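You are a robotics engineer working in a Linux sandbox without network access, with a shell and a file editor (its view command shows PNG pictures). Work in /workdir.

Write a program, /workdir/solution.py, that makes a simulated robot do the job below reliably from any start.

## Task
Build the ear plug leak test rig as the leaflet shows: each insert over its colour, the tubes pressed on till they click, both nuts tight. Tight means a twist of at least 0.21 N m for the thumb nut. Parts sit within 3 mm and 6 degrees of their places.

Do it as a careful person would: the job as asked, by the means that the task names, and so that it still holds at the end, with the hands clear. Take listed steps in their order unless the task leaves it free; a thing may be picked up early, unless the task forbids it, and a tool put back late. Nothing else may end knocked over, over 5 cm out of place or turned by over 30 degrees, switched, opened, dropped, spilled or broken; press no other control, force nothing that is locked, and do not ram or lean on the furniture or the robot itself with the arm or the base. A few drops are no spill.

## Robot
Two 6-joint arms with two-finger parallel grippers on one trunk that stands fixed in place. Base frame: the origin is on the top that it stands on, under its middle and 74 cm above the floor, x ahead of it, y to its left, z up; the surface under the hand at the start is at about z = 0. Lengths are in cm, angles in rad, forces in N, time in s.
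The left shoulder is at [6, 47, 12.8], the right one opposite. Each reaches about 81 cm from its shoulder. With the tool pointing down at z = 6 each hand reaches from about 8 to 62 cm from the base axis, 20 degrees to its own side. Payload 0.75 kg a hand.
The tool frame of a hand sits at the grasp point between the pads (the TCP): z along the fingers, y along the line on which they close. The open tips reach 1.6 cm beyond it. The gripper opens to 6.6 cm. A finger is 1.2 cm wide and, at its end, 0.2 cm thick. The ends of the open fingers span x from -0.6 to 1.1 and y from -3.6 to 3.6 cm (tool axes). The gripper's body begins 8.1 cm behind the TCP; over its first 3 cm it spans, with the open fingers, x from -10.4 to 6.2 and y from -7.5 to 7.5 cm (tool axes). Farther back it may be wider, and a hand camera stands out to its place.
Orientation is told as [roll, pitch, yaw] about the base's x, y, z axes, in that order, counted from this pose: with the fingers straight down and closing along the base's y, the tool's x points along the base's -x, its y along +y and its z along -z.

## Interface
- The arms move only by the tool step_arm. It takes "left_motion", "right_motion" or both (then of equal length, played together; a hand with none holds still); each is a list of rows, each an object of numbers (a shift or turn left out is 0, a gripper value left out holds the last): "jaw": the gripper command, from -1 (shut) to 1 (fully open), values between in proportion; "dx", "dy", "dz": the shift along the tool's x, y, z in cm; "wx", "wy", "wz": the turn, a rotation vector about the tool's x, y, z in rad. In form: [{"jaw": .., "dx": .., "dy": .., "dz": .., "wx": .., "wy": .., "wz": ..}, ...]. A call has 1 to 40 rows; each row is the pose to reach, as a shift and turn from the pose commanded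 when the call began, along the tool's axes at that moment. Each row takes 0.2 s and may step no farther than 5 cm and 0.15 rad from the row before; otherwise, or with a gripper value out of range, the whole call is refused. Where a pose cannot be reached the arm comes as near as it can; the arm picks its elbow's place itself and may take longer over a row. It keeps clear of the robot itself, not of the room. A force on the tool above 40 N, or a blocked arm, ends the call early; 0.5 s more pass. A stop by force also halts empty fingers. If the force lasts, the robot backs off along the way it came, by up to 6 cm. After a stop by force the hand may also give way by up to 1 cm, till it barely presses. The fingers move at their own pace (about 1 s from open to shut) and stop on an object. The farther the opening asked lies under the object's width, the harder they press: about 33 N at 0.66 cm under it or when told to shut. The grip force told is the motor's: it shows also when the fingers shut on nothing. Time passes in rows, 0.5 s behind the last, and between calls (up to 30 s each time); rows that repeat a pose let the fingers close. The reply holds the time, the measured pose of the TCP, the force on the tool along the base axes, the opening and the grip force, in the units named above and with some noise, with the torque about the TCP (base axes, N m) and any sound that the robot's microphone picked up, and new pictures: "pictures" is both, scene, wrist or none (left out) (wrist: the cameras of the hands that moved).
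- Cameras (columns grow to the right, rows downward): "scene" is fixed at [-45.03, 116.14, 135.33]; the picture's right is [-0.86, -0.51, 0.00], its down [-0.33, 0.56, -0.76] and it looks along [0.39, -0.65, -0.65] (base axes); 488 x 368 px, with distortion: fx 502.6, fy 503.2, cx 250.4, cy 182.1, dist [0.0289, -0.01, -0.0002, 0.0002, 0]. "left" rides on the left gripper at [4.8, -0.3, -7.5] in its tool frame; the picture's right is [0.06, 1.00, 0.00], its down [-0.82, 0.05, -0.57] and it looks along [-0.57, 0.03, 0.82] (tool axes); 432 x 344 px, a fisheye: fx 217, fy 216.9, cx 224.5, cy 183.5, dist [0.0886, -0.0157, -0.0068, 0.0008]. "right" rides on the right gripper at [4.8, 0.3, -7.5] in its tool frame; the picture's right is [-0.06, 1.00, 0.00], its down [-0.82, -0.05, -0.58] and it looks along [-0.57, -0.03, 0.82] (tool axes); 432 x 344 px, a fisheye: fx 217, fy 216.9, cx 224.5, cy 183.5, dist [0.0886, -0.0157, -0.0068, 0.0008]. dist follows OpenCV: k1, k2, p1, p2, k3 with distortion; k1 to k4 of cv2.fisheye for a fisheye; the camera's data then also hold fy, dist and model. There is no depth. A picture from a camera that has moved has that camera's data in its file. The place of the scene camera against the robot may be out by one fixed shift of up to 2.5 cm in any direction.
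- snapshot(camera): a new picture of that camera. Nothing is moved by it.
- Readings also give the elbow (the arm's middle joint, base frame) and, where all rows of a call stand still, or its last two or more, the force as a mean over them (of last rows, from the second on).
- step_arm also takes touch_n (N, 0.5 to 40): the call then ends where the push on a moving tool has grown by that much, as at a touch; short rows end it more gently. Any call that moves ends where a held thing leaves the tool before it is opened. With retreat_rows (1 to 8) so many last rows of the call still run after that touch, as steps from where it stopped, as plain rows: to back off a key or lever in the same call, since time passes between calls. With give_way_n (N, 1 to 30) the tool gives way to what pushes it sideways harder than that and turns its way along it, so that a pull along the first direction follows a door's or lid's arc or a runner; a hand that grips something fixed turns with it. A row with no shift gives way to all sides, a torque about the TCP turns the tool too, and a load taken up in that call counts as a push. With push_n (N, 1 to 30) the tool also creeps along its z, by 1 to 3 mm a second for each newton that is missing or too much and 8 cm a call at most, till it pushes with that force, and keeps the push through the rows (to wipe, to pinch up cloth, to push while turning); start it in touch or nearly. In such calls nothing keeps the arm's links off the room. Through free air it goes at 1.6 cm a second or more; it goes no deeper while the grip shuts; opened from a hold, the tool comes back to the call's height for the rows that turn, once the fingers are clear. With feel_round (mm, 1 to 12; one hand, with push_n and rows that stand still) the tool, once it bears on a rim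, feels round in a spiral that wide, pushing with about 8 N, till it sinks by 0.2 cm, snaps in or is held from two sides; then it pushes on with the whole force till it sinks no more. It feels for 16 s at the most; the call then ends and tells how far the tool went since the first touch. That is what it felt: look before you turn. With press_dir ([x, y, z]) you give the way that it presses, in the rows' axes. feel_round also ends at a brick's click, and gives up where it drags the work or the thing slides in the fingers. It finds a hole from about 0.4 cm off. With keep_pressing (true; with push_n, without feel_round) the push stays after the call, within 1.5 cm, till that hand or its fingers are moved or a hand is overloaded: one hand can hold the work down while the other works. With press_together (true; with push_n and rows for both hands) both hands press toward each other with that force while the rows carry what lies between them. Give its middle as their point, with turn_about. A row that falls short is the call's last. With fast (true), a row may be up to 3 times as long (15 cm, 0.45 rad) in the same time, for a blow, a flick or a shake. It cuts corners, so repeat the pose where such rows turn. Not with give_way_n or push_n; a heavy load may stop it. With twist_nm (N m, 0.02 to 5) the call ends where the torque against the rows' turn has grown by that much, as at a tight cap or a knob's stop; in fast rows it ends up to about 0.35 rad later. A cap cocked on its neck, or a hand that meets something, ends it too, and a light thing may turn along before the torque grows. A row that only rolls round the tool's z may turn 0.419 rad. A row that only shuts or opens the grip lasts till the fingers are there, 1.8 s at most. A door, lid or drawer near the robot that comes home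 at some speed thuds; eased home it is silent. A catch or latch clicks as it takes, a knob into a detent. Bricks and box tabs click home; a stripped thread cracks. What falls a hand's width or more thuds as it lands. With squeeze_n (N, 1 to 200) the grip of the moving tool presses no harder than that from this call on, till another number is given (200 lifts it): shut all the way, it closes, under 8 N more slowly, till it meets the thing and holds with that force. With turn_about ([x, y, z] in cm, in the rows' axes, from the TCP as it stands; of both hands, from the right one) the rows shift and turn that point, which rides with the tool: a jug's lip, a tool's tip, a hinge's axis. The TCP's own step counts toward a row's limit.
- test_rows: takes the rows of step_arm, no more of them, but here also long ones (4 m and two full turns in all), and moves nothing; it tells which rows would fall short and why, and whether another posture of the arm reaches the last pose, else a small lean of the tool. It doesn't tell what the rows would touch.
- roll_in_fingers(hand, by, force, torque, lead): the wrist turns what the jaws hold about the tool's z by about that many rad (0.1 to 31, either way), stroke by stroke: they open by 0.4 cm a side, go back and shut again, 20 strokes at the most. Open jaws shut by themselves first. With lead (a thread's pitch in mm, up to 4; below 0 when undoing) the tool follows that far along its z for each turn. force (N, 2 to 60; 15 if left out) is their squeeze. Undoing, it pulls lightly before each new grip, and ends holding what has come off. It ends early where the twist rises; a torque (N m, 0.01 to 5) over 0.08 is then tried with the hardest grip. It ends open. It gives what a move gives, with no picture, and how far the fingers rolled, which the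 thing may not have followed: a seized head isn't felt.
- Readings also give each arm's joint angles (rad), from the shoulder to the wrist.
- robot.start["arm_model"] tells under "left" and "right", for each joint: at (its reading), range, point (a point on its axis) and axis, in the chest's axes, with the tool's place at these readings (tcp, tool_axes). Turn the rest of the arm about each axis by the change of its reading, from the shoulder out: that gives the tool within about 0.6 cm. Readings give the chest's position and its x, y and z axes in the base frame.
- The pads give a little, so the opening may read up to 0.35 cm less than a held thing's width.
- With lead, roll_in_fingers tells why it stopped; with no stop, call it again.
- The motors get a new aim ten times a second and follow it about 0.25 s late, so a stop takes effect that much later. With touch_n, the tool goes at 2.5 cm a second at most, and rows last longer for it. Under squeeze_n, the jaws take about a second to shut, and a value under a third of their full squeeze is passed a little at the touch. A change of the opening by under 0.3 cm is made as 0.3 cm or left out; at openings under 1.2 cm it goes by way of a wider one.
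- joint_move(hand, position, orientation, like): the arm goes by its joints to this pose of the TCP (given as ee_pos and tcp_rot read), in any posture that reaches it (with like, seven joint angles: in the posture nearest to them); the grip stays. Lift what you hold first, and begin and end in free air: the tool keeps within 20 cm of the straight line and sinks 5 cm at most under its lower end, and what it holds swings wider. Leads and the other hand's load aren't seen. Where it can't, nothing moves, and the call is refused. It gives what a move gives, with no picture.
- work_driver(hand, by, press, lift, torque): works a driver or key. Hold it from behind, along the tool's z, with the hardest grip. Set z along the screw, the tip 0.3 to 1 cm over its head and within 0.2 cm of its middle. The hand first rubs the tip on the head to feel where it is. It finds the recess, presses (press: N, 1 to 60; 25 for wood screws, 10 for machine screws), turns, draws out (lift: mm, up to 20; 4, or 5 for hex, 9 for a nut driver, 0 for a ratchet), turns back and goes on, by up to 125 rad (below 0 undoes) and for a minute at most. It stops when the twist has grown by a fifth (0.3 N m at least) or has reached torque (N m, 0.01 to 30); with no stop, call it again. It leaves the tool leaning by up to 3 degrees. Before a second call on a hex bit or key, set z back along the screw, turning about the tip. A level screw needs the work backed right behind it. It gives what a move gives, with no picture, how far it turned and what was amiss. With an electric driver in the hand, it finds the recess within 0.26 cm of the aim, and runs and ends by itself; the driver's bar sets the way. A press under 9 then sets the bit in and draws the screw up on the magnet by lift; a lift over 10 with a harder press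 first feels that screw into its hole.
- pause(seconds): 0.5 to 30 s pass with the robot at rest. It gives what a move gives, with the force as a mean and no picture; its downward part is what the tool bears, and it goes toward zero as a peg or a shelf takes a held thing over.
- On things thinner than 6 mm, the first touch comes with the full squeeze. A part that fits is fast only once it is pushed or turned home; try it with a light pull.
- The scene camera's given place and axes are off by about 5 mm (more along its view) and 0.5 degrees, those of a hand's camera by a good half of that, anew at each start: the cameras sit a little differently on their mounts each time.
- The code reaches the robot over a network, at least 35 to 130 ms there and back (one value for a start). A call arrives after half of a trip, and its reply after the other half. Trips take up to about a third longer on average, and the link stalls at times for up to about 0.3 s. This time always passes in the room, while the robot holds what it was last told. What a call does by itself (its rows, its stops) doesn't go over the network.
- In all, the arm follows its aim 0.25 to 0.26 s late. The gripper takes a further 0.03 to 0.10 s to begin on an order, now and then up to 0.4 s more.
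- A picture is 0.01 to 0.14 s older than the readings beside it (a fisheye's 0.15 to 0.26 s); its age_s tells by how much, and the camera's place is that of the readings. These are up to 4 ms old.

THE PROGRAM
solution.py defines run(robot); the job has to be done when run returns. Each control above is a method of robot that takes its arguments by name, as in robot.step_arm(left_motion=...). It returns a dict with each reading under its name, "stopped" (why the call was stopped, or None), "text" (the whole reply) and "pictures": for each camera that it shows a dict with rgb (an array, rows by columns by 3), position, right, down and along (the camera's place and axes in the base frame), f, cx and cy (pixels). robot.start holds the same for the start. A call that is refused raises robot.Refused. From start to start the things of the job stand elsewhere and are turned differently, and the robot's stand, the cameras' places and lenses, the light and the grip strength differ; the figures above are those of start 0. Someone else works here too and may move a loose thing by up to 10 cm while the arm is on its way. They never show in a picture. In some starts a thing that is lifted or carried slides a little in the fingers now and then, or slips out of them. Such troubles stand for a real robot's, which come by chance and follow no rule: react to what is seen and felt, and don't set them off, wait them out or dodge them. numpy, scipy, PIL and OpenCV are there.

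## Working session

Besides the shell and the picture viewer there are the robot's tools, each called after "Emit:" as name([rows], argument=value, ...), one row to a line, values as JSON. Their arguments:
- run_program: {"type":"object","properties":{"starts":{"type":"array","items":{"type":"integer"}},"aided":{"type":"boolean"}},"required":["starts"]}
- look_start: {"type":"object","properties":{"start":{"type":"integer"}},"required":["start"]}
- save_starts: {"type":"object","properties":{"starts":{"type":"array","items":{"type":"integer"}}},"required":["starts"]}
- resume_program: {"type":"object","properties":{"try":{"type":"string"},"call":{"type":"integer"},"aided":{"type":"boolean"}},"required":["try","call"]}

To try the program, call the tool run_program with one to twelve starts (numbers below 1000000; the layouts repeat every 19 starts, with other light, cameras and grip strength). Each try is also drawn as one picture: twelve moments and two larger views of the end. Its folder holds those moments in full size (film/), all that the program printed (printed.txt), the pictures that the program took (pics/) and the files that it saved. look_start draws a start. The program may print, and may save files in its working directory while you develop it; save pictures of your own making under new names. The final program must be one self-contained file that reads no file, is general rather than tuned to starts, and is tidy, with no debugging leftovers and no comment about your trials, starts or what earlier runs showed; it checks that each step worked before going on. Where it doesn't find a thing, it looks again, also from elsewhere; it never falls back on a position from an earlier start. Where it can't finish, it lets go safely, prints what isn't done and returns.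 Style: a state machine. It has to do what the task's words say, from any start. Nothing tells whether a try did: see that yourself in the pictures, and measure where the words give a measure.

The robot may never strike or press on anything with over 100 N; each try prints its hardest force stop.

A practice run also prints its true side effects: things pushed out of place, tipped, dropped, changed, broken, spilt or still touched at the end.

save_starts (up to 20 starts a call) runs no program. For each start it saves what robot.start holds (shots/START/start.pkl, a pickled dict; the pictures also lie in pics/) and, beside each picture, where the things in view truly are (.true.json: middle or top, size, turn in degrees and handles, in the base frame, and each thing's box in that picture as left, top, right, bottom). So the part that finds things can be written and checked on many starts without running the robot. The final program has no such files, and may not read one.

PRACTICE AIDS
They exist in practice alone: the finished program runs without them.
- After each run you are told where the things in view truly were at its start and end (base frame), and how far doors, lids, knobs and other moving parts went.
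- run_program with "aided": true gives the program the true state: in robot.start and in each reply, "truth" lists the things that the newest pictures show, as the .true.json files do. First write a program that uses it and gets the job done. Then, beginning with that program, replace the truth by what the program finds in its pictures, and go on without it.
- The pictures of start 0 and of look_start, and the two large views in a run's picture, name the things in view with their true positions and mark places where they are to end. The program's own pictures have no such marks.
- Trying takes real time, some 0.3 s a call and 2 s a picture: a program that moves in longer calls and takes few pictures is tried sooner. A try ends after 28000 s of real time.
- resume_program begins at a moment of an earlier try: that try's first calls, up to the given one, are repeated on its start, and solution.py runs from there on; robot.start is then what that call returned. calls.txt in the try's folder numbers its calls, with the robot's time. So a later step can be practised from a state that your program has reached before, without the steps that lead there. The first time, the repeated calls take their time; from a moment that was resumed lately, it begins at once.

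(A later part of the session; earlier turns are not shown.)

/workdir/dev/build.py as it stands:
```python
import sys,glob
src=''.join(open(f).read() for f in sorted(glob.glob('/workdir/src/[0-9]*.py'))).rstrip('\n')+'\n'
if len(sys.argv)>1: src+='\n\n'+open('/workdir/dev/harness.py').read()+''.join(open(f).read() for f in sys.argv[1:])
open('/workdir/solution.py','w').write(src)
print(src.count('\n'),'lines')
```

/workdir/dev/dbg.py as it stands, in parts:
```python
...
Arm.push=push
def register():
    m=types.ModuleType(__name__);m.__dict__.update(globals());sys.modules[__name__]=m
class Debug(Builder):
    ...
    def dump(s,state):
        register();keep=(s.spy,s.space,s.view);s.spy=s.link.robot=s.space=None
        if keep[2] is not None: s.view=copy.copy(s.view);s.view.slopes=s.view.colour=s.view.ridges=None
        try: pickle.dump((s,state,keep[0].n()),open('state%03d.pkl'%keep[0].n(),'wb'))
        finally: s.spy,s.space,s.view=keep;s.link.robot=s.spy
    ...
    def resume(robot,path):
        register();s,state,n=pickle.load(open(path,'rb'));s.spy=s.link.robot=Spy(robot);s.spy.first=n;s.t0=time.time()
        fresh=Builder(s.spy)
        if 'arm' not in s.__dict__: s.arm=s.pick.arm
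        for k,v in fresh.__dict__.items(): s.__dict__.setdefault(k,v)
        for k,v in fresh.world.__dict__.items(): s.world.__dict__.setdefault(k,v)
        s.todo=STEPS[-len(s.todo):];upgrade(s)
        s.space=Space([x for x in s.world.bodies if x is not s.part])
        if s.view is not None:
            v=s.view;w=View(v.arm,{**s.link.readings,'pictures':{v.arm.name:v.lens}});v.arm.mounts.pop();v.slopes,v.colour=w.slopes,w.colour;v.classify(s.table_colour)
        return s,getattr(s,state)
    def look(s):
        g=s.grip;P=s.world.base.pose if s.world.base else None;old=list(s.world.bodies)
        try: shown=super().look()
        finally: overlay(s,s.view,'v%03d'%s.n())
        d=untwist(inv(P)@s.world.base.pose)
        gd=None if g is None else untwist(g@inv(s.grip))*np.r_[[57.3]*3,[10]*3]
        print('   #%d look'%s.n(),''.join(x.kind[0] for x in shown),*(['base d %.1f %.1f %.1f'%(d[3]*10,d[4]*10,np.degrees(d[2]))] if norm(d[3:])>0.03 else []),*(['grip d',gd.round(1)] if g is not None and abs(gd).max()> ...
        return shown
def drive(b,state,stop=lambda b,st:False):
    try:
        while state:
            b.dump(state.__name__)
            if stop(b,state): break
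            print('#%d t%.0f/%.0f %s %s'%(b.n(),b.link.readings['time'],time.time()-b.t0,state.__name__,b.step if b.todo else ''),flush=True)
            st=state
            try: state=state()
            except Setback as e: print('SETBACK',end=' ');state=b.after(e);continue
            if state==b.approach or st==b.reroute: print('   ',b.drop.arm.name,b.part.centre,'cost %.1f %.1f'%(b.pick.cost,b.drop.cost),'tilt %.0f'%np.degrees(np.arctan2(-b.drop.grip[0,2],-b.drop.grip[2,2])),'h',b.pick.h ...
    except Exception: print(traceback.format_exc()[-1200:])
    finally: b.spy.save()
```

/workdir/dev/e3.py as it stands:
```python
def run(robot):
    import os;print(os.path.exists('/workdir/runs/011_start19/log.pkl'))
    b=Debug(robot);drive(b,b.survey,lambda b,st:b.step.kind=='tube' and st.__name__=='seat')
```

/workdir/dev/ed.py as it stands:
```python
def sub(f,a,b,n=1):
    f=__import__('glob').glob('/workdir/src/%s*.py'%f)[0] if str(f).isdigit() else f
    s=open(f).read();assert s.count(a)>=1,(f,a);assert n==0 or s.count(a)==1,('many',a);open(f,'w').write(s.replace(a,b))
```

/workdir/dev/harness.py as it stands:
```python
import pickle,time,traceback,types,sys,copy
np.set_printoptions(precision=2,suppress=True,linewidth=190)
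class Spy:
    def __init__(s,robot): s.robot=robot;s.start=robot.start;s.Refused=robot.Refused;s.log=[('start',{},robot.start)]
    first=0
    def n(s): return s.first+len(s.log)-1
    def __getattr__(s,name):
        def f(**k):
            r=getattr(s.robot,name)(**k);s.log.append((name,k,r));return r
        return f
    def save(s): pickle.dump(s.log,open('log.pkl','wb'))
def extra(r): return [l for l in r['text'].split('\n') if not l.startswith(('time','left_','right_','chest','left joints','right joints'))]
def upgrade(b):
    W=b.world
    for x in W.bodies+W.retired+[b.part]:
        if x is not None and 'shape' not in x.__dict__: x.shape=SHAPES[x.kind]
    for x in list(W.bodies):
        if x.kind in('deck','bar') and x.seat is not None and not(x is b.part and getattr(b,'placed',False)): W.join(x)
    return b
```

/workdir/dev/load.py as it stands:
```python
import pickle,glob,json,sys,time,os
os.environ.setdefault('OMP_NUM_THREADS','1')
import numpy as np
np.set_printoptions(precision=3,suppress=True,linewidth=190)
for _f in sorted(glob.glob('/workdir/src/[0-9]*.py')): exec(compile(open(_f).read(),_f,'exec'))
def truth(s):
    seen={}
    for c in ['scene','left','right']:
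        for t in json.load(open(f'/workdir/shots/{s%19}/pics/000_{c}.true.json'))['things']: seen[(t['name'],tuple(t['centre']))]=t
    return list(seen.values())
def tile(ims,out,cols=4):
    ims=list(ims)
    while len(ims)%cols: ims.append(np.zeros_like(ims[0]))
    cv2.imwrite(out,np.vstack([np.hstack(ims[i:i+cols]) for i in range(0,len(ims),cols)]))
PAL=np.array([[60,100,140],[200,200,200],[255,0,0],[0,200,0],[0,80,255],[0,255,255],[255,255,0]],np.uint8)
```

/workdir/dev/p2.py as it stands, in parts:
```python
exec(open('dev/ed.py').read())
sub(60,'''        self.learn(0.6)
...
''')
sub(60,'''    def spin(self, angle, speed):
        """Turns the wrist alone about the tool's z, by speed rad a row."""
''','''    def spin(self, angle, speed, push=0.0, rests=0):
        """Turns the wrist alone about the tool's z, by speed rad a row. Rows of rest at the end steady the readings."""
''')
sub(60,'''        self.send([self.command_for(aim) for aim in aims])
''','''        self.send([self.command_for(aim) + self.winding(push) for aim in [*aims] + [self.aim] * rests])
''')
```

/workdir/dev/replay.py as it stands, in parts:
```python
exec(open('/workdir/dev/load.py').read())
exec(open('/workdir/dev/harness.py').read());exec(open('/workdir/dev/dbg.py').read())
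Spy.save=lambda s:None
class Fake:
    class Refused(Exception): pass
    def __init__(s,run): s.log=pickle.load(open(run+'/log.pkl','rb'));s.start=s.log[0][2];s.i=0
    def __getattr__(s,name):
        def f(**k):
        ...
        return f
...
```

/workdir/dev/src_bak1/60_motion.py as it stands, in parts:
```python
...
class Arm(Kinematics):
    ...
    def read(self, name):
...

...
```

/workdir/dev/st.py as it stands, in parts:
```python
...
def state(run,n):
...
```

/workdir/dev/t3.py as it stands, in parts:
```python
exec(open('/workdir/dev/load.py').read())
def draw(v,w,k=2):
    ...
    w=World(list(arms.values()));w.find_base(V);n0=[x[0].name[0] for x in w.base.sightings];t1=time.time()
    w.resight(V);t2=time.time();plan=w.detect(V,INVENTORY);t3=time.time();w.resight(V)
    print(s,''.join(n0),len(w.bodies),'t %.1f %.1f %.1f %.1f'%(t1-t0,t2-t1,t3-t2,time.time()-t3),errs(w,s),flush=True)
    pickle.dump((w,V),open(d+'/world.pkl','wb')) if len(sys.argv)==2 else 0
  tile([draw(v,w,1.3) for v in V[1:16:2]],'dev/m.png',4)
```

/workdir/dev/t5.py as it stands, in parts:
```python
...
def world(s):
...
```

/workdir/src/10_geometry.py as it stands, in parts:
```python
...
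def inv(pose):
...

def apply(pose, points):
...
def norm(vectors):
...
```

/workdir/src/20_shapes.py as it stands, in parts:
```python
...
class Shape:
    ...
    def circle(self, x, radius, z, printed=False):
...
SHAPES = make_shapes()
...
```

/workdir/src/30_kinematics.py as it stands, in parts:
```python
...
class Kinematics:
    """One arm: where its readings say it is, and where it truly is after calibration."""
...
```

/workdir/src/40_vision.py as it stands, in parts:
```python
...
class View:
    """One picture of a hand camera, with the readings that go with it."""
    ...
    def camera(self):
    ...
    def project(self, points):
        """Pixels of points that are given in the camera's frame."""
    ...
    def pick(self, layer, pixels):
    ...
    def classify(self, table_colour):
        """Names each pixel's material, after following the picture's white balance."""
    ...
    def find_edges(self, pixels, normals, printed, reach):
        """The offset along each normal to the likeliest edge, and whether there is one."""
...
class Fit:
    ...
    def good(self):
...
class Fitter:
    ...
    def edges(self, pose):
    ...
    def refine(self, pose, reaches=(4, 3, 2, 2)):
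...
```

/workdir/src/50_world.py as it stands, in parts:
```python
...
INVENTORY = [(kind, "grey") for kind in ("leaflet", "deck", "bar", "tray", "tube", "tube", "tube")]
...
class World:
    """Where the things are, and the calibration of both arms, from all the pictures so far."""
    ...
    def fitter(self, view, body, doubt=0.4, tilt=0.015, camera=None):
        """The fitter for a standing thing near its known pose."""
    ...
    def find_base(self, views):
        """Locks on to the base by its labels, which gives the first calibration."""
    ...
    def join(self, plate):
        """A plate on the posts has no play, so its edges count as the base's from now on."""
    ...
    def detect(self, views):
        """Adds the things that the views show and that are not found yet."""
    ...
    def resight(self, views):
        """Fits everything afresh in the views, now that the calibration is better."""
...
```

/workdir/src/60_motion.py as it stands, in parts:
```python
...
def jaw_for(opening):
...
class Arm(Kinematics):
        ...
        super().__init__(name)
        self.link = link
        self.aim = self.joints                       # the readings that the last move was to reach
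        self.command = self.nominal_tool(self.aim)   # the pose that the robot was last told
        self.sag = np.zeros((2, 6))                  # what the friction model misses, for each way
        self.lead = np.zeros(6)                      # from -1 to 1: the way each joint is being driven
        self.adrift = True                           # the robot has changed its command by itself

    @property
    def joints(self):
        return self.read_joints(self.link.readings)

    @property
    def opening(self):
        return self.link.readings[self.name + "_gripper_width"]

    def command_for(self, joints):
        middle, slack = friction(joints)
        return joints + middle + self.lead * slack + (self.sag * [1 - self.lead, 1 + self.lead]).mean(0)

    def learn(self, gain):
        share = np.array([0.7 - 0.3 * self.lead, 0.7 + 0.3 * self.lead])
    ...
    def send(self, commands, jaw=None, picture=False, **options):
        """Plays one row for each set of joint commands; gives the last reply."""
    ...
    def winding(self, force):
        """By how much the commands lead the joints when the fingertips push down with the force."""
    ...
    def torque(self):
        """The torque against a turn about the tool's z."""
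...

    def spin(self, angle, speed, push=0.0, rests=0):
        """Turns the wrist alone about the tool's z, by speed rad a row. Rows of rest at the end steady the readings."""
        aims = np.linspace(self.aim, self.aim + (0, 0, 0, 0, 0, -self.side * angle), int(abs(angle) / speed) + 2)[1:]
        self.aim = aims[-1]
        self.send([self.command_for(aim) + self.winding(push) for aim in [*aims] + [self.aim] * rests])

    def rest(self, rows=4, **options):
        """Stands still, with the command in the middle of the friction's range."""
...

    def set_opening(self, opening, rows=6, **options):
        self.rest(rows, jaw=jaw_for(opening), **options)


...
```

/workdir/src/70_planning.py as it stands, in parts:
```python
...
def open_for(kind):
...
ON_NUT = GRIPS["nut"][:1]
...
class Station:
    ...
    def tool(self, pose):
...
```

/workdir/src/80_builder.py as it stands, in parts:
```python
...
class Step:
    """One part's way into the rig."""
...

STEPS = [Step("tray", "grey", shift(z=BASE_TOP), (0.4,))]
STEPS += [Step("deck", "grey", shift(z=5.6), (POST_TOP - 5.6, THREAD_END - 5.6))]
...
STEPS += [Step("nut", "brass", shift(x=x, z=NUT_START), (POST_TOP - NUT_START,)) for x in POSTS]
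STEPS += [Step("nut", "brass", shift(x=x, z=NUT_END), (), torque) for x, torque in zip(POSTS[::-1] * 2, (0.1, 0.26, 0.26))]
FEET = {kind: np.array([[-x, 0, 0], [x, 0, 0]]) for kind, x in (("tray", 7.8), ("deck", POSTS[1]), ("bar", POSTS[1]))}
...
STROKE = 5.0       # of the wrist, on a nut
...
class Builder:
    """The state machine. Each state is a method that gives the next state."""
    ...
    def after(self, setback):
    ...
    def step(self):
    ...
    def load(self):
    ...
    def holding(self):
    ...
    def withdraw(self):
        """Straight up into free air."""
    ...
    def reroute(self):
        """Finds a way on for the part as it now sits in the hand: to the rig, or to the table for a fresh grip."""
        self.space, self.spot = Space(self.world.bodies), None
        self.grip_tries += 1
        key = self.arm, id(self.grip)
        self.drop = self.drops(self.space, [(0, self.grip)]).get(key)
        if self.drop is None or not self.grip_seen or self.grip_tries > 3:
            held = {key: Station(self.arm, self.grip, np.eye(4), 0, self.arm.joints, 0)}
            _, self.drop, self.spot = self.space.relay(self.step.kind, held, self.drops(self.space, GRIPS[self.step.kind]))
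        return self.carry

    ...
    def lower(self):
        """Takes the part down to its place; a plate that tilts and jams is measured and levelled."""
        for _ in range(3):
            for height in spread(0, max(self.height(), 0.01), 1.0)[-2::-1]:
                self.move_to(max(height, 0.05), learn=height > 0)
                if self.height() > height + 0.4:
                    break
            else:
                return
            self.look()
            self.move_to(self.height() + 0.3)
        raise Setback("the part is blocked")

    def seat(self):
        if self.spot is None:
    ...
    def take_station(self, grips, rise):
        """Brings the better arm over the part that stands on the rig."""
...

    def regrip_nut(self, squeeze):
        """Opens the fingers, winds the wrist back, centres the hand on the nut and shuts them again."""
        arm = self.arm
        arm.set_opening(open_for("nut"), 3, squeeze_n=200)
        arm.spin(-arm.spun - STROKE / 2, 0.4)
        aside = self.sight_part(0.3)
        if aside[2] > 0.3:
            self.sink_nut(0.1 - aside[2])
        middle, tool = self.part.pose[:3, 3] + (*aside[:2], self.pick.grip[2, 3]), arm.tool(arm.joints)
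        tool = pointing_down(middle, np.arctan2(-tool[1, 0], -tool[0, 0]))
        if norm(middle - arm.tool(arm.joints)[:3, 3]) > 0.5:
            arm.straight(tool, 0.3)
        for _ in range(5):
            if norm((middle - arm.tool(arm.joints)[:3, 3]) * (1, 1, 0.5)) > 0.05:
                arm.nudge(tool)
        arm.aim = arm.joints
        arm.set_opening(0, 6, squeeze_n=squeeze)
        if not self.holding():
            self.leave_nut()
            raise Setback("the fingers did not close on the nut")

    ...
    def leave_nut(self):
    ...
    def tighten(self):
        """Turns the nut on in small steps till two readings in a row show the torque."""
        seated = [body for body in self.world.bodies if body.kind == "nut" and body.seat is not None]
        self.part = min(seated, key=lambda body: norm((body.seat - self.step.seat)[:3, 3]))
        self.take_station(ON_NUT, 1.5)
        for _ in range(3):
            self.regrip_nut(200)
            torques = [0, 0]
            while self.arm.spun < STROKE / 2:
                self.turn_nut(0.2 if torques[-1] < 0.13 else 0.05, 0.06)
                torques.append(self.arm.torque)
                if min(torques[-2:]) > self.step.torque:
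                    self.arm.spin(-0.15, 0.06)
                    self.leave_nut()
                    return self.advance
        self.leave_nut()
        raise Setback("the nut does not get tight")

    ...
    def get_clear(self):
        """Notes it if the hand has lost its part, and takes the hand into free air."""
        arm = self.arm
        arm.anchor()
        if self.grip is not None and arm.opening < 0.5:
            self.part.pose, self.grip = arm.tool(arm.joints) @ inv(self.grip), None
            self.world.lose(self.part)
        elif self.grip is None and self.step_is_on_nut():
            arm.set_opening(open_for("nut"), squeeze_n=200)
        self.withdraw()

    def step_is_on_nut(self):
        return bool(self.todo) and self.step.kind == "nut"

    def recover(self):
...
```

View /workdir/dev/m.png

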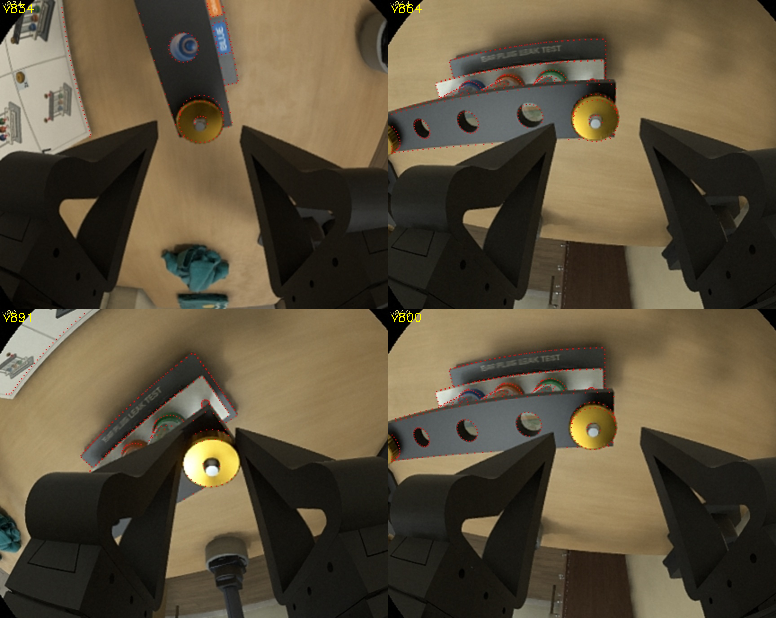

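```bash
cd /workdir && sed -n 7p runs/041_start19/printed.txt | fold -w 200; cat > dev/q.py <<'EOF'
exec(open('/workdir/dev/st.py').read())
L=pickle.load(open(f'/workdir/runs/041_start19/log.pkl','rb'))
for i,(n,k,r) in list(enumerate(L))[68:]:
    h='left' if 'left_motion' in k or k.get('hand')=='left' else 'right'
    print(i,h[0],n[:4],r[h+'_ee_pos'],r[h+'_joint angles'][-1],r[h+'_force'],r[h+'_torque'],r[h+'_gripper_width'],r[h+'_grasp_force'],extra(r)[:1] if 'heard' in r['text'] else '')
EOF
python dev/q.py
```

```text
0.25:0.05/0.03 0.49:0.06/0.08 0.75:0.07/0.06 1.00:0.08/0.06 1.24:0.09/0.08 1.30:0.07/0.09 1.55:0.12/0.09 1.62:0.12/0.06 1.68:0.13/0.04 1.73:0.12/0.07 1.79:0.11/0.08 1.85:0.14/0.10 1.91:0.07/0.09 2.16:
0.12/0.14 2.22:0.17/0.10 2.28:0.14/0.10 2.34:0.13/0.16 2.40:0.14/0.11 2.46:0.12/0.15 2.52:0.17/0.12 2.58:0.18/0.15 2.63:0.17/0.17 2.70:0.20/0.16 2.76:0.19/0.12 2.82:0.22/0.10 2.88:0.19/0.12 2.94:0.23/
0.12 3.00:0.21/0.16 3.06:0.21/0.11 3.12:0.25/0.14 3.18:0.19/0.13 3.24:0.23/0.15 3.30:0.22/0.14 3.35:0.24/0.18 3.42:0.25/0.16 3.48:0.30/0.17 3.54:0.26/0.16 3.59:0.29/0.20 3.65:0.32/0.21 3.71:0.30/0.27 
3.77:0.35/0.26 3.83:0.38/0.25 F [1.2 0.9 0.1]
68 l step [31.11, 8.43, 19.25] -0.918 [2.0, 1.3, 0.9] [0.18, 0.11, 0.25] 2.77 32.8 
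69 l step [31.11, 8.43, 19.25] -0.979 [-1.7, 5.6, -1.7] [-0.07, -0.14, 0.3] 2.77 33.3 
70 l step [31.12, 8.42, 19.25] -1.038 [1.1, 3.5, -0.1] [0.07, -0.06, 0.26] 2.77 33.3 
71 l step [31.12, 8.42, 19.25] -1.094 [-1.8, 4.3, -2.5] [-0.1, -0.23, 0.29] 2.77 33.3 
72 l step [31.13, 8.41, 19.25] -1.154 [-2.7, 4.5, -2.1] [-0.07, -0.15, 0.32] 2.77 33.0 
73 l step [31.13, 8.4, 19.26] -1.208 [-1.6, 6.2, -2.4] [-0.15, -0.06, 0.3] 2.77 33.0 
74 l step [31.14, 8.4, 19.26] -1.269 [0.1, 2.3, -2.5] [-0.12, -0.15, 0.35] 2.77 32.6 
75 l step [31.14, 8.4, 19.26] -1.33 [1.2, 0.9, 0.1] [0.05, -0.05, 0.38] 2.77 32.6 
76 l step [30.99, 8.23, 19.22] -1.358 [3.0, -4.1, 1.7] [0.17, 0.05, -0.01] 4.48 0.0 
77 l step [31.09, 8.29, 22.06] -1.363 [-4.9, 8.1, -4.9] [-0.14, -0.05, -0.01] 4.48 0.0 
78 l step [31.06, 8.27, 22.11] -1.363 [-1.5, 1.5, -3.0] [-0.08, -0.08, 0.02] 4.48 0.1 
79 l step [29.57, 44.94, 28.06] 0.133 [5.0, 0.6, 2.6] [-0.05, -0.09, -0.04] 4.48 0.0 
80 r step [34.9, -11.07, 23.22] -0.894 [-5.6, -7.3, -4.8] [0.04, -0.12, -0.03] 4.52 0.0 
81 r step [34.92, -11.02, 23.22] -0.895 [3.4, 2.6, 0.8] [-0.07, 0.08, 0.01] 4.52 0.0 
82 r step [34.98, -10.97, 23.2] -2.492 [6.6, 6.9, 3.8] [-0.05, 0.1, 0.01] 4.52 0.1 
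83 r step [34.97, -10.98, 23.19] -2.498 [5.0, 6.4, 3.3] [-0.04, 0.07, 0.01] 4.52 0.0 
84 r step [35.11, -11.23, 19.1] -2.505 [4.3, 6.4, 1.5] [-0.14, 0.04, -0.02] 4.52 0.0 
85 r join [35.05, -11.15, 18.88] -2.501 [-5.3, -7.0, -3.6] [0.1, -0.05, 0.01] 4.52 0.2 
86 r join [35.02, -11.05, 18.91] -2.499 [-4.7, -7.0, -2.6] [0.13, -0.08, 0.01] 4.52 0.1 
87 r step [34.98, -10.96, 18.9] -2.496 [-0.6, 0.3, 0.3] [-0.02, -0.06, 0.02] 2.89 33.2 
88 r step [35.07, -11.05, 18.92] -2.267 [-2.1, -2.7, -1.8] [0.04, -0.18, 0.25] 2.77 32.8 
89 r step [35.02, -11.05, 18.93] -2.211 [-1.5, -1.9, -1.5] [0.07, -0.15, 0.29] 2.77 33.1 
90 r step [35.02, -11.05, 18.93] -2.161 [-0.8, -0.8, -0.7] [0.06, -0.06, 0.38] 2.77 33.3 
91 r step [35.02, -11.05, 18.95] -2.129 [-0.2, -0.9, -0.7] [0.04, -0.08, -0.01] 4.48 0.0 
92 r step [34.98, -10.96, 20.78] -2.126 [-5.7, -7.5, -4.0] [0.15, -0.06, 0.0] 4.48 0.0 
93 r step [34.94, -11.05, 21.17] -2.126 [-1.2, -0.9, -0.5] [0.01, -0.02, -0.02] 4.48 0.0 
```

```bash
cd /workdir && cat > dev/e5.py <<'EOF'
def run(robot):
    b,st=Debug.resume(robot,'/workdir/runs/040_start19/state795.pkl');b.todo=STEPS[-3:];b.placed=False
    b.world.unfound=[]
    def nut():
        r=b.arm.rest(1,picture=True);T=[t for t in r['truth'] if 'nut' in t['name']] if isinstance(r['truth'],list) else [t for t in r['truth']['things'] if 'nut' in t['name']]
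        return min(T,key=lambda t:norm(np.array(t['centre'])-b.part.centre))
    try:
        b.look()
        for x,turn_,target in((9.8,2.4,9),(-9.8,9,0.32),(9.8,9,0.32),(-9.8,9,0.32)):
            b.part=min([p for p in b.world.bodies if p.kind=='nut'],key=lambda p:abs(p.seat[0,3]-x))
            b.take_station(ON_NUT,1.5);a=b.arm
            b.regrip_nut(200);j0=a.spun;t=0;n=0;N=nut();y0=N['yaw'];print('\nnut',x,a.name,a.opening,N)
            while a.spun<2.5 and t<target and a.spun-j0<turn_ and a.opening>2.68:
                a.spin(0.3 if t<0.08 and n%2 else 0.05 if t>0.11 else 0.15,0.05);t0=a.torque;n+=1
                ts=[]
                for k in range(2): a.rest(1);ts.append(a.torque)
                t=np.mean(ts)
                print('%.2f:%.2f/%.2f'%(a.spun-j0,t0,t),end=' ')
                if n%6==0 or t>0.25: N=nut();print('[%.2f z%.2f w%.2f]'%(np.radians((y0-N['yaw']+20)%360-20),N['centre'][2],a.opening),end=' ')
            for k in range(3): a.rest(5);print('%.2f'%a.torque,end=' ')
            b.leave_nut();b.look()
    except Exception: print(traceback.format_exc()[-900:])
    b.spy.save()
EOF
python dev/build.py dev/dbg.py dev/e5.py
```

```text
1989 lines
```

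Emit:
resume_program(try="040_start19", call=795, aided=true)

```text
start 19: the program ran to its end; ended at 2074 s after 269 calls; force stops 0; side effects: none; picture: runs/044_start19/film.png
truly, at the start (base frame, cm): leak rig base middle [32.3, -1.0, 9.5], turned -80.0 degrees; drip tray middle [17.8, 3.5, 1.3], turned -78.0 degrees; deck plate middle [35.0, 16.0, 0.5], turned 0.0 degrees; canal insert middle [6.1, -7.5, 2.2], turned -169.0 degrees; canal insert middle [27.0, -17.4, 2.2], turned -14.0 degrees; canal insert middle [36.4, 26.8, 2.2], turned -58.0 degrees; clamp bar middle [41.6, -35.2, 0.6], turned 74.0 degrees; water tube middle [45.5, 7.4, 1.5], turned 37.0 degrees; water tube middle [45.1, -2.0, 1.5], turned -97.0 degrees; water tube middle [17.5, -37.2, 1.5], turned 165.0 degrees; thumb nut middle [29.2, 24.5, 0.8], turned 117.0 degrees; thumb nut middle [12.8, 17.3, 0.8], turned -146.0 degrees; teal swim shirt middle [33.3, 62.0, 3.0], its own corners (two of the hem, then the upper outer ends) [[25.6, 64.1, 0.2], [32.2, 59.1, 0.5], [32.1, 53.4, 0.1], [27.8, 70.9, 0.1]], the middle of its top edge [43.2, 59.5, 0.9], 18% lying open
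truly, at the end (base frame, cm): leak rig base middle [32.6, -1.2, 9.5], turned -78.0 degrees; drip tray middle [32.5, -1.3, 2.9], turned -78.0 degrees; deck plate middle [32.6, -1.2, 6.1], turned 102.0 degrees; canal insert middle [31.5, 3.9, 7.8], turned 164.0 degrees; canal insert middle [32.6, -1.1, 7.8], turned 0.0 degrees; canal insert middle [33.7, -6.2, 7.8], turned -96.0 degrees; clamp bar middle [32.6, -1.2, 16.4], turned 102.0 degrees; water tube middle [32.6, -1.1, 11.8], turned -63.0 degrees; water tube middle [33.7, -6.2, 11.8], turned -166.0 degrees; water tube middle [31.5, 3.9, 11.8], turned -137.0 degrees; thumb nut middle [34.7, -10.7, 17.7], turned 16.0 degrees; thumb nut middle [30.6, 8.4, 17.7], turned 103.0 degrees; leak rig leaflet middle [60.4, -4.0, 13.3], turned -90.0 degrees
   #796 look bl base d 2.9 1.1 -1.0
   #800 look b base d -0.6 -0.7 0.3

nut 9.8 right 2.85 {'name': 'thumb nut', 'centre': [34.4, -10.8, 17.8], 'size': [3.0, 2.9, 1.5], 'yaw': 167.0, 'tilt': 0, 'foot_top_z': [17.0, 18.5]}
0.15:0.06/0.04 0.45:0.03/0.04 0.60:0.07/0.04 0.89:0.05/0.04 1.05:0.04/0.05 1.34:0.06/0.05 [1.36 z17.80 w2.81] 1.50:0.06/0.05 1.80:0.08/0.04 1.94:0.10/0.08 2.10:0.10/0.10 2.24:0.14/0.10 2.39:0.15/0.10 [2.43 z17.70 w2.81] 2.54:0.16/0.11 0.09 0.07 0.04    #851 look bl base d 0.3 -0.5 0.1
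   #856 look bl base d 0.5 -0.5 0.1

nut -9.8 left 2.77 {'name': 'thumb nut', 'centre': [30.5, 8.4, 17.8], 'size': [3.0, 2.9, 1.5], 'yaw': -25.0, 'tilt': 0, 'foot_top_z': [17.1, 18.6]}
0.14:0.09/0.07 0.45:0.08/0.06 0.60:0.07/0.06 0.90:0.15/0.06 1.04:0.09/0.07 1.34:0.11/0.06 [1.34 z17.80 w2.77] 1.49:0.09/0.07 1.79:0.08/0.05 1.94:0.14/0.06 2.24:0.13/0.11 2.29:0.16/0.09 2.44:0.19/0.16 [2.43 z17.80 w2.77] 2.49:0.16/0.15 2.54:0.20/0.15 2.59:0.18/0.16 2.64:0.18/0.17 2.68:0.21/0.16 2.74:0.17/0.16 [2.72 z17.70 w2.77] 2.79:0.18/0.15 2.84:0.18/0.14 2.89:0.18/0.15 2.94:0.24/0.16 2.98:0.22/0.17 3.03:0.24/0.20 [3.00 z17.70 w2.77] 3.08:0.17/0.17 3.13:0.23/0.19 3.18:0.24/0.19 3.23:0.23/0.18 3.28:0.26/0.20 3.33:0.20/0.17 [3.30 z17.70 w2.77] 3.38:0.26/0.20 3.43:0.28/0.20 3.48:0.24/0.24 3.53:0.33/0.27 [3.51 z17.70 w2.77] 3.58:0.30/0.27 [3.56 z17.70 w2.77] 3.63:0.32/0.27 [3.60 z17.70 w2.77] 3.68:0.32/0.27 [3.65 z17.70 w2.77] 3.72:0.30/0.27 [3.70 z17.70 w2.77] 3.78:0.30/0.29 [3.74 z17.70 w2.77] 3.83:0.33/0.27 [3.79 z17.70 w2.77] 3.87:0.37/0.30 [3.84 z17.70 w2.77] 3.92:0.41/0.29 [3.87 z17.70 w2.77] 3.97:0.38/0.32 [3.93 z17.70 w2.77] 4.03:0.40/0.33 [3.98 z17.70 w2.77] 0.24 0.20 0.17    #1016 look bl
   #1021 look b base d -0.1 0.4 0.1

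nut 9.8 right 2.81 {'name': 'thumb nut', 'centre': [34.7, -10.7, 17.7], 'size': [3.0, 2.9, 1.5], 'yaw': 20.0, 'tilt': 0, 'foot_top_z': [17.0, 18.5]}
0.12:0.47/0.37 [0.05 z17.70 w2.81] 0.29 0.23 0.20    #1036 look b
   #1042 look bl base d 0.5 -0.0 -0.1

nut -9.8 left 2.89 {'name': 'thumb nut', 'centre': [30.5, 8.4, 17.7], 'size': [3.0, 2.9, 1.5], 'yaw': 107.0, 'tilt': 0, 'foot_top_z': [17.0, 18.5]}
0.14:0.18/0.12 0.19:0.12/0.11 0.32:0.43/0.35 [0.07 z17.70 w2.77] 0.23 0.20 0.17    #1064 look bl base d 0.7 0.1 -0.1
```

```bash
cd /workdir && cat > dev/p3.py <<'EOF'
exec(open('dev/ed.py').read())
sub(60,'''    def spin(self, angle, speed, push=0.0, rests=0):
        """Turns the wrist alone about the tool's z, by speed rad a row. Rows of rest at the end steady the readings."""
''','''    def spin(self, angle, speed):
        """Turns the wrist alone about the tool's z, by speed rad a row."""
''')
sub(60,'''        self.send([self.command_for(aim) + self.winding(push) for aim in [*aims] + [self.aim] * rests])
''','''        self.send([self.command_for(aim) for aim in aims])
''')
sub(60,'''    def set_opening(self, opening, rows=6, **options):
        self.rest(rows, jaw=jaw_for(opening), **options)
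''','''    def set_opening(self, opening, rows=6, squeeze=200):
        self.rest(rows, jaw=jaw_for(opening), squeeze_n=squeeze)
''')
sub(60,'''    def command_for(self, joints):
''','''    @property
    def squeezing(self):
        return self.link.readings[self.name + "_grasp_force"] > 4

    def command_for(self, joints):
''')
sub(80,', squeeze_n=200)',')',0)
sub(80,'squeeze_n=squeeze)','squeeze)')
sub(80,'(0.1, 0.26, 0.26)','(0.11, TIGHT, TIGHT)')
sub(80,'''STEPS = [Step("tray"''','''# Torques as the wrist reads them, with 0.03 N m of its own friction: the aim for a nut, and the least that will do.
TIGHT, JUST_TIGHT = 0.31, 0.26
STEPS = [Step("tray"''')
sub(80,'''        for _ in range(3):
            self.regrip_nut(200)
            torques = [0, 0]
            while self.arm.spun < STROKE / 2:
                self.turn_nut(0.2 if torques[-1] < 0.13 else 0.05, 0.06)
                torques.append(self.arm.torque)
                if min(torques[-2:]) > self.step.torque:
                    self.arm.spin(-0.15, 0.06)
                    self.leave_nut()
                    return self.advance
        self.leave_nut()
''','''        arm, wanted = self.arm, self.step.torque
        for _ in range(4):
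            self.regrip_nut(200)
            torques, start = [0, 0], arm.tool(arm.joints)[:3, 3]
            while arm.spun < STROKE / 2:
                self.turn_nut(0.07 if torques[-1] < 0.2 else 0.04, 0.04)
                torques.append(arm.torque)
                if min(torques[-2:]) > wanted:
                    self.leave_nut()
                    return self.advance
                if arm.opening < 2.68 or norm(arm.tool(arm.joints)[:3, 3] - start) > 0.35:
                    wanted = min(wanted, max(wanted - 0.025, JUST_TIGHT))
                    break
        self.leave_nut()
''')
sub(80,'''        """Turns the nut on in small steps till two readings in a row show the torque."""
''','''        """Turns the nut on in small steps till two readings in a row show the torque; regrips where the pads slip."""
''')
sub(80,'''        elif self.grip is None and self.step_is_on_nut():
            arm.set_opening(open_for("nut"))
        self.withdraw()

    def step_is_on_nut(self):
        return bool(self.todo) and self.step.kind == "nut"
''','''        if self.grip is None and arm.squeezing:
            arm.set_opening(open_for(self.part.kind))
        self.withdraw()
''')
sub(80,'''        if self.drop is None or not self.grip_seen or self.grip_tries > 3:''','''        if self.drop is None or not (self.grip_seen and self.holding()) or self.grip_tries > 3:''')
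EOF
python dev/p3.py; python - <<'EOF'
s=open('/workdir/dev/dbg.py').read()
s=s[:s.index('def drive(')]+'''def drive(b,state,stop=lambda b,st:False,quiet=False):
    out=sys.stdout;notes=[]
    if quiet: sys.stdout=open('log.txt','w',buffering=1)
    try:
        while state:
            b.dump(state.__name__)
            if stop(b,state): break
            print('#%d t%.0f/%.0f %s %s'%(b.n(),b.link.readings['time'],time.time()-b.t0,state.__name__,b.step if b.todo else ''),flush=True)
            st=state
            try: state=state()
            except Setback as e: notes.append('#%d %s %s: %s'%(b.n(),st.__name__,b.step.kind if b.todo else '',str(e)[:70]));print('SETBACK',end=' ');state=b.after(e);continue
            if state==b.approach or st==b.reroute: print('   ',b.drop.arm.name,b.part.centre,'cost %.1f %.1f'%(b.pick.cost,b.drop.cost),'tilt %.0f'%np.degrees(np.arctan2(-b.drop.grip[0,2],-b.drop.grip[2,2])),'h',b.pick.height,b.drop.height,'' if b.spot is None else b.spot[:2,3])
            if st==b.survey: print('   unfound',b.world.unfound)
    except Exception: print(traceback.format_exc()[-1200:]);notes.append(traceback.format_exc()[-500:])
    finally:
        b.spy.save();sys.stdout=out
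        if quiet: print('left',len(b.todo),'real %.0f s'%(time.time()-b.t0));print('\\n'.join(notes[:12]))
'''
s=s.replace('''def register():''','''_turn=Builder.turn_nut
def turn_nut(b,angle,speed):
    _turn(b,angle,speed);print('%.2f'%b.arm.torque,end=' ')
Builder.turn_nut=turn_nut
def register():''')
s=s.replace("s.todo=STEPS[-len(s.todo):];upgrade(s)","s.todo=STEPS[len(STEPS)-len(s.todo):]")
open('/workdir/dev/dbg.py','w').write(s)
open('/workdir/dev/e3.py','w').write('''def run(robot):
    b=Debug(robot);drive(b,b.survey,quiet=True)
''')
s=open('/workdir/dev/t3.py').read().replace('plan=w.detect(V,INVENTORY)','w.detect(V)');open('/workdir/dev/t3.py','w').write(s)
EOF
ls -d runs/007*; python dev/t3.py runs/007_start* 2>&1 | cut -c1-330
```

```text
runs/007_start19
runs/007_start21
runs/007_start24
runs/007_start25
runs/007_start27
runs/007_start28
runs/007_start31
runs/007_start33
runs/007_start35
runs/007_start37
19 llllrrrr 13 t 4.1 0.3 15.0 8.5 bas 1.2/0.4(16,0.84,0.67) lea 562.3/-89.8(14,0.87,0.46) dec 0.9/0.2(13,0.99,0.75) bar 3.1/-0.1(5,0.93,0.73) tra 1.2/0.7(10,0.79,0.62) tub 1.2(11,0.73,0.38) tub 2.5(8,0.75,0.38) tub 4.5(5,0.72,0.40) ins 1.7(7,0.74,0.56) ins 2.5(9,0.68,0.51) ins 0.2(5,0.62,0.51) nut 0.4(5,0.87,0.76) nut 0.9(7,0.90
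21 llllrrr 13 t 3.7 0.6 12.7 7.7 bas 6.1/-0.6(14,0.85,0.64) lea 49.7/-0.5(14,0.84,0.43) dec 5.3/-0.7(10,1.00,0.75) bar 7.7/-0.2(9,0.91,0.75) tra 4.2/-0.3(6,0.84,0.58) tub 7.7(11,0.80,0.41) tub 6.7(2,0.78,0.62) tub 6.8(14,0.73,0.47) ins 5.3(5,0.64,0.49) ins 9.0(9,0.64,0.53) ins 3.2(5,0.68,0.44) nut 5.8(11,0.88,0.71) nut 3.6(4,0.8
24 lllrrrr 13 t 4.0 0.5 14.4 8.1 bas 5.2/-0.8(14,0.89,0.66) lea 519.0/89.3(16,0.79,0.43) dec 8.0/-1.0(6,0.98,0.75) bar 3.2/-1.1(5,0.89,0.75) tra 4.9/-0.9(11,0.89,0.57) tub 3.8(5,0.83,0.47) tub 6.3(13,0.83,0.48) tub 5.6(12,0.82,0.46) ins 3.7(7,0.66,0.52) ins 4.0(9,0.65,0.55) ins 8.0(7,0.64,0.43) nut 6.5(10,0.90,0.60) nut 4.3(5,0.
25 llllrrrrrr 13 t 3.2 0.4 14.7 9.4 bas 3.8/-0.6(14,0.89,0.66) lea 39.9/-0.5(13,0.76,0.41) dec 7.0/-0.3(7,0.95,0.75) bar 2.9/-0.2(6,0.91,0.75) tra 3.8/-0.1(6,0.81,0.54) tub 2.4(6,0.78,0.53) tub 4.1(10,0.70,0.38) tub 5.9(9,0.74,0.50) ins 5.6(10,0.64,0.53) ins 2.8(5,0.62,0.47) ins 6.3(8,0.65,0.50) nut 6.6(9,0.87,0.60) nut 5.8(8,0.
27 lllllrrr 13 t 3.8 0.2 13.9 8.4 bas 0.3/0.6(15,0.86,0.66) lea 535.6/89.3(13,0.81,0.42) dec 1.0/0.2(13,0.99,0.75) bar 1.6/-0.1(5,0.93,0.67) tra 0.4/0.1(13,0.85,0.66) tub 0.7(10,0.72,0.56) tub 0.6(6,0.67,0.50) tub 1.8(3,0.75,0.50) ins 0.3(9,0.64,0.55) ins 1.3(8,0.66,0.47) ins 0.8(11,0.68,0.47) nut 0.9(7,0.87,0.70) nut 1.0(7,0.76
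28 llrrr 13 t 3.2 0.7 13.5 9.2 bas 2.1/0.3(15,0.84,0.58) lea 492.9/89.6(15,0.89,0.37) dec 3.5/-0.0(10,0.93,0.75) bar 4.1/0.7(6,0.85,0.72) tra 1.4/0.0(6,0.83,0.61) tub 1.8(3,0.84,0.69) tub 1.9(9,0.68,0.45) tub 2.8(8,0.66,0.42) ins 3.1(6,0.58,0.50) ins 1.0(3,0.68,0.59) ins 1.9(11,0.60,0.44) nut 2.1(7,0.85,0.58) nut 1.4(3,0.76,0.66
31 lllllrrrrr 12 t 4.0 0.3 13.1 6.5 bas 3.2/0.8(14,0.86,0.67) lea 510.8/-89.5(15,0.81,0.36) dec 4.6/0.5(14,0.92,0.75) bar 4.5/0.5(8,0.89,0.70) tra 4.6/0.5(6,0.77,0.59) tub 4.6(5,0.64,0.53) tub 5.6(8,0.67,0.36) ins 3.8(6,0.58,0.51) ins 4.1(4,0.58,0.46) ins 2.4(5,0.66,0.53) nut 4.0(3,0.91,0.60) nut 1.1(6,0.83,0.70)
33 llllllrrr 13 t 3.6 0.7 14.9 10.5 bas 3.0/0.4(16,0.85,0.56) lea 565.1/-89.9(14,0.84,0.44) dec 2.5/0.5(11,0.95,0.75) bar 1.6/0.4(1,0.75,0.73) tra 2.5/0.2(10,0.76,0.58) tub 1.9(7,0.70,0.51) tub 2.5(7,0.67,0.47) tub 2.4(4,0.60,0.44) ins 3.0(4,0.69,0.55) ins 1.8(6,0.63,0.49) ins 1.5(7,0.65,0.57) nut 2.4(14,0.80,0.40) nut 3.2(6,0.9
35 llllrrr 13 t 3.4 0.3 12.0 6.1 bas 3.4/0.2(15,0.88,0.69) lea 492.4/-88.3(16,0.79,0.38) dec 4.3/-0.3(11,1.00,0.75) bar 2.4/-0.8(5,0.92,0.73) tra 3.0/-0.5(9,0.83,0.66) tub 2.2(6,0.78,0.55) tub 2.4(4,0.73,0.58) tub 2.4(6,0.68,0.44) ins 2.2(6,0.60,0.53) ins 1.7(6,0.60,0.49) ins 4.9(10,0.75,0.48) nut 5.2(7,0.91,0.59) nut 4.1(4,0.93
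37 lllrrrrrr 13 t 3.6 0.3 13.2 8.0 bas 2.9/-0.3(15,0.86,0.65) lea 44.3/-0.3(14,0.88,0.49) dec 3.4/-0.4(13,1.00,0.75) bar 3.6/-0.7(6,0.91,0.67) tra 1.5/0.7(4,0.81,0.65) tub 5.0(6,0.72,0.54) tub 3.5(10,0.71,0.50) tub 4.4(4,0.77,0.53) ins 3.1(12,0.66,0.45) ins 2.7(7,0.72,0.56) ins 4.4(11,0.61,0.48) nut 1.6(7,0.88,0.70) nut 3.5(7,0.
Traceback (most recent call last):
  File "/workdir/dev/t3.py", line 29, in <module>
    tile([draw(v,w,1.3) for v in V[1:16:2]],'dev/m.png',4)
          ~~~~^^^^^^^^^
  File "/workdir/dev/t3.py", line 6, in draw
    for u in f.edges(C@b.pose)[2]: cv2.circle(o,tuple((((u+.5)*k-.5)*16).astype(int)),12,(0,0,255),-1,cv2.LINE_AA,4)
                                                ~~~~~^^^^^^^^^^^^^^^^^^^^^^^^^^^^^^^^
TypeError: 'numpy.int64' object is not iterable
```

```bash
cd /workdir && sed -i 's/f.edges(C@b.pose)\[2\]/f.edges(C@b.pose).pixels/' dev/t3.py && cat > dev/q.py <<'EOF'
exec(open('/workdir/dev/t3.py').read().split("if __name__")[0])
from collections import defaultdict
S=defaultdict(list)
for d in sorted(glob.glob('runs/007_start*')):
    log=pickle.load(open(d+'/log.pkl','rb'));arms={h:Kinematics(h) for h in('left','right')}
    V=[View(arms[h],r) for n,k,r in log[1:] for h in arms if h in r.get('pictures',{})][:16]
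    tc=np.median(np.vstack([v.colour[:140][v.clear[:140]][::7] for v in V]),0)
    for v in V: v.classify(tc)
    w=World(list(arms.values()));w.find_base(V);w.resight(V);w.detect(V);w.resight(V)
    for v in V: v.ridges=None
    pickle.dump((w,V),open(d+'/world.pkl','wb'))
EOF
python dev/q.py; cat > dev/q2.py <<'EOF'
exec(open('/workdir/dev/load.py').read())
from collections import defaultdict
S=defaultdict(list);Q=defaultdict(list)
for d in sorted(glob.glob('runs/007_start*')):
    w,V=pickle.load(open(d+'/world.pkl','rb'))
    for b in w.bodies: b.shape=SHAPES[b.kind]
    for b in w.bodies:
        if b.kind not in sys.argv[1:]: continue
        for v in V:
            c=v.camera();loc=apply(inv(c),b.centre)
            if norm(loc)>1.5*c[2,3] or not v.pick(v.clear,v.project(loc)): continue
            f=w.fitter(v,b,0.15);fit=f.refine(f.guess)
            if fit.count<20: continue
            Q[b.kind].append((fit.matched,fit.weakest,fit.coloured,fit.good()))
            P,runs,pr,px,nm,J=f.edges(fit.pose);off,fd=v.find_edges(px,nm,pr,2)
            eye=inv(fit.pose)[:3,3]
            for p,r,o,g,j in zip(P,runs,off,fd,J):
                rad=np.hypot(*p[:2]);far=(p[:2]@eye[:2]<0)
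                key=(b.kind,round(rad,2),'flank' if r==2 else round(p[2],2),'' if r==2 else 'far' if far else 'near') if b.kind in('insert','tube','nut') else (b.kind,round(abs(p[1]),2) if r==0 else round(abs(p[0]),2),round(p[2],2),r)
                S[key].append((g and abs(o)<1,g,o*np.sign(j[3:5]@p[:2])))
for k in sorted(S,key=str):
    a=np.array(S[k],float)
    if len(a)>30: print(k,len(a),'hit %.2f found %.2f off %.2f'%(a[:,0].mean(),a[:,1].mean(),np.median(a[a[:,1]>0,2]) if a[:,1].any() else 0))
for k,q in Q.items(): print(k,len(q),np.percentile(np.array(q,float),[5,25,50],axis=0).T.round(2).tolist(),np.array(q)[:,3].mean())
EOF
python dev/q2.py insert tube nut
```

```text
('insert', np.float64(0.28), 'flank', '') 1075 hit 0.83 found 1.00 off 0.40
('insert', np.float64(0.78), np.float64(3.39), 'far') 1542 hit 0.45 found 0.99 off 0.57
('insert', np.float64(0.78), np.float64(3.39), 'near') 1814 hit 0.63 found 0.99 off 0.58
('insert', np.float64(1.11), np.float64(0.0), 'near') 411 hit 0.76 found 0.93 off -0.02
('insert', np.float64(1.21), 'flank', '') 39 hit 0.44 found 0.87 off -0.54
('insert', np.float64(1.21), np.float64(3.21), 'far') 69 hit 0.54 found 0.93 off 0.03
('insert', np.float64(1.21), np.float64(3.21), 'near') 108 hit 0.38 found 0.86 off -0.79
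('insert', np.float64(1.22), 'flank', '') 1033 hit 0.23 found 0.78 off -1.77
('insert', np.float64(1.22), np.float64(2.64), 'far') 39 hit 0.10 found 0.95 off -1.52
('insert', np.float64(1.22), np.float64(2.64), 'near') 177 hit 0.50 found 0.93 off 0.54
('insert', np.float64(1.22), np.float64(2.82), 'far') 48 hit 0.10 found 0.96 off -1.70
('insert', np.float64(1.22), np.float64(2.82), 'near') 177 hit 0.35 found 0.93 off 0.24
('insert', np.float64(1.22), np.float64(3.21), 'far') 2203 hit 0.56 found 0.99 off -0.07
('insert', np.float64(1.22), np.float64(3.21), 'near') 2337 hit 0.39 found 0.95 off -0.74
('insert', np.float64(1.23), np.float64(2.64), 'far') 378 hit 0.19 found 0.91 off -1.67
('insert', np.float64(1.23), np.float64(2.64), 'near') 2272 hit 0.54 found 0.89 off 0.55
('insert', np.float64(1.23), np.float64(2.82), 'far') 484 hit 0.21 found 0.94 off -1.61
('insert', np.float64(1.23), np.float64(2.82), 'near') 2270 hit 0.31 found 0.90 off 0.21
('insert', np.float64(1.9), 'flank', '') 968 hit 0.98 found 1.00 off -0.25
('insert', np.float64(1.9), np.float64(1.0), 'far') 192 hit 0.97 found 0.99 off -0.09
('insert', np.float64(1.9), np.float64(1.0), 'near') 3168 hit 0.80 found 0.95 off -0.30
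('insert', np.float64(1.9), np.float64(2.2), 'far') 2689 hit 0.96 found 1.00 off -0.04
('insert', np.float64(1.9), np.float64(2.2), 'near') 3213 hit 0.80 found 0.94 off -0.04
('insert', np.float64(1.91), 'flank', '') 96 hit 1.00 found 1.00 off -0.30
('nut', np.float64(0.44), np.float64(1.5), 'far') 983 hit 0.96 found 1.00 off -0.44
('nut', np.float64(0.44), np.float64(1.5), 'near') 996 hit 0.96 found 1.00 off -0.51
('nut', np.float64(1.41), 'flank', '') 243 hit 0.89 found 0.99 off 0.33
('nut', np.float64(1.41), np.float64(1.5), 'far') 1747 hit 0.97 found 0.99 off -0.01
('nut', np.float64(1.41), np.float64(1.5), 'near') 1793 hit 0.82 found 0.99 off 0.09
('nut', np.float64(1.47), 'flank', '') 485 hit 0.82 found 0.98 off 0.24
('nut', np.float64(1.47), np.float64(0.4), 'far') 194 hit 0.82 found 0.98 off 0.38
('nut', np.float64(1.47), np.float64(0.4), 'near') 1867 hit 0.70 found 0.95 off -0.06
('tube', np.float64(1.25), np.float64(0.0), 'far') 1319 hit 0.75 found 0.99 off 0.21
('tube', np.float64(1.25), np.float64(0.0), 'near') 1426 hit 0.70 found 0.94 off 0.17
('tube', np.float64(1.25), np.float64(8.0), 'far') 929 hit 0.77 found 0.97 off 0.06
('tube', np.float64(1.25), np.float64(8.0), 'near') 1133 hit 0.74 found 0.97 off 0.07
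('tube', np.float64(1.57), np.float64(2.0), 'far') 135 hit 0.35 found 0.83 off -0.94
('tube', np.float64(1.57), np.float64(2.0), 'near') 1948 hit 0.65 found 0.74 off 0.01
('tube', np.float64(1.57), np.float64(3.0), 'far') 138 hit 0.33 found 0.86 off -0.98
('tube', np.float64(1.57), np.float64(3.0), 'near') 1968 hit 0.64 found 0.73 off 0.02
('tube', np.float64(1.57), np.float64(4.0), 'far') 139 hit 0.40 found 0.82 off -0.78
('tube', np.float64(1.57), np.float64(4.0), 'near') 1982 hit 0.64 found 0.73 off -0.00
('tube', np.float64(1.57), np.float64(5.0), 'far') 133 hit 0.40 found 0.83 off -0.84
('tube', np.float64(1.57), np.float64(5.0), 'near') 1928 hit 0.64 found 0.73 off 0.01
('tube', np.float64(1.57), np.float64(6.0), 'far') 132 hit 0.39 found 0.79 off -0.88
('tube', np.float64(1.57), np.float64(6.0), 'near') 1892 hit 0.63 found 0.72 off 0.02
('tube', np.float64(1.59), 'flank', '') 5347 hit 0.73 found 0.91 off -0.06
('tube', np.float64(1.59), np.float64(0.0), 'far') 1710 hit 0.80 found 0.97 off -0.27
('tube', np.float64(1.59), np.float64(0.0), 'near') 2958 hit 0.77 found 0.96 off -0.28
('tube', np.float64(1.59), np.float64(8.0), 'far') 1289 hit 0.73 found 0.94 off -0.33
('tube', np.float64(1.59), np.float64(8.0), 'near') 2956 hit 0.79 found 0.96 off -0.26
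tube 203 [[0.5, 0.61, 0.72], [0.29, 0.49, 0.59], [0.89, 0.96, 0.97], [0.0, 1.0, 1.0]] 0.812807881773399
insert 187 [[0.5, 0.58, 0.62], [0.45, 0.53, 0.57], [0.63, 0.81, 0.89], [0.0, 1.0, 1.0]] 0.8502673796791443
nut 127 [[0.73, 0.81, 0.87], [0.6, 0.7, 0.79], [0.05, 0.92, 0.95], [0.0, 1.0, 1.0]] 0.9133858267716536
```

```bash
cd /workdir && cat > dev/q.py <<'EOF'
exec(open('/workdir/dev/load.py').read())
ims=[]
for d in sorted(glob.glob('runs/007_start*'))[::2]:
    w,V=pickle.load(open(d+'/world.pkl','rb'))
    for b in w.bodies:
        b.shape=SHAPES[b.kind]
        if b.kind!='insert': continue
        v=min((v for v in V if v.pick(v.clear,v.project(apply(inv(v.camera()),b.centre))) and apply(inv(v.camera()),b.centre)[2]>0),key=lambda v:abs(norm((v.camera()[:3,3]-b.centre)[:2])-18))
        f=w.fitter(v,b,0.15);fit=f.refine(f.guess);c=v.project(apply(fit.pose,np.array([0,0,2.2]))).astype(int)
        k=5;o=cv2.resize(np.pad(v.lens['rgb'][...,::-1],((30,30),(30,30),(0,0)))[c[1]+8:c[1]+52,c[0]+8:c[0]+52],None,fx=k,fy=k,interpolation=cv2.INTER_CUBIC);o2=o.copy()
        for u in f.edges(fit.pose).pixels: cv2.circle(o2,tuple((((u-c+22+.5)*k-.5)*16).astype(int)),16,(255,255,255),-1,cv2.LINE_AA,4)
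        ims+=[o,o2]
tile(ims[:18],'dev/m.png',6)
EOF
python dev/q.py
```

```text
(no output)
```

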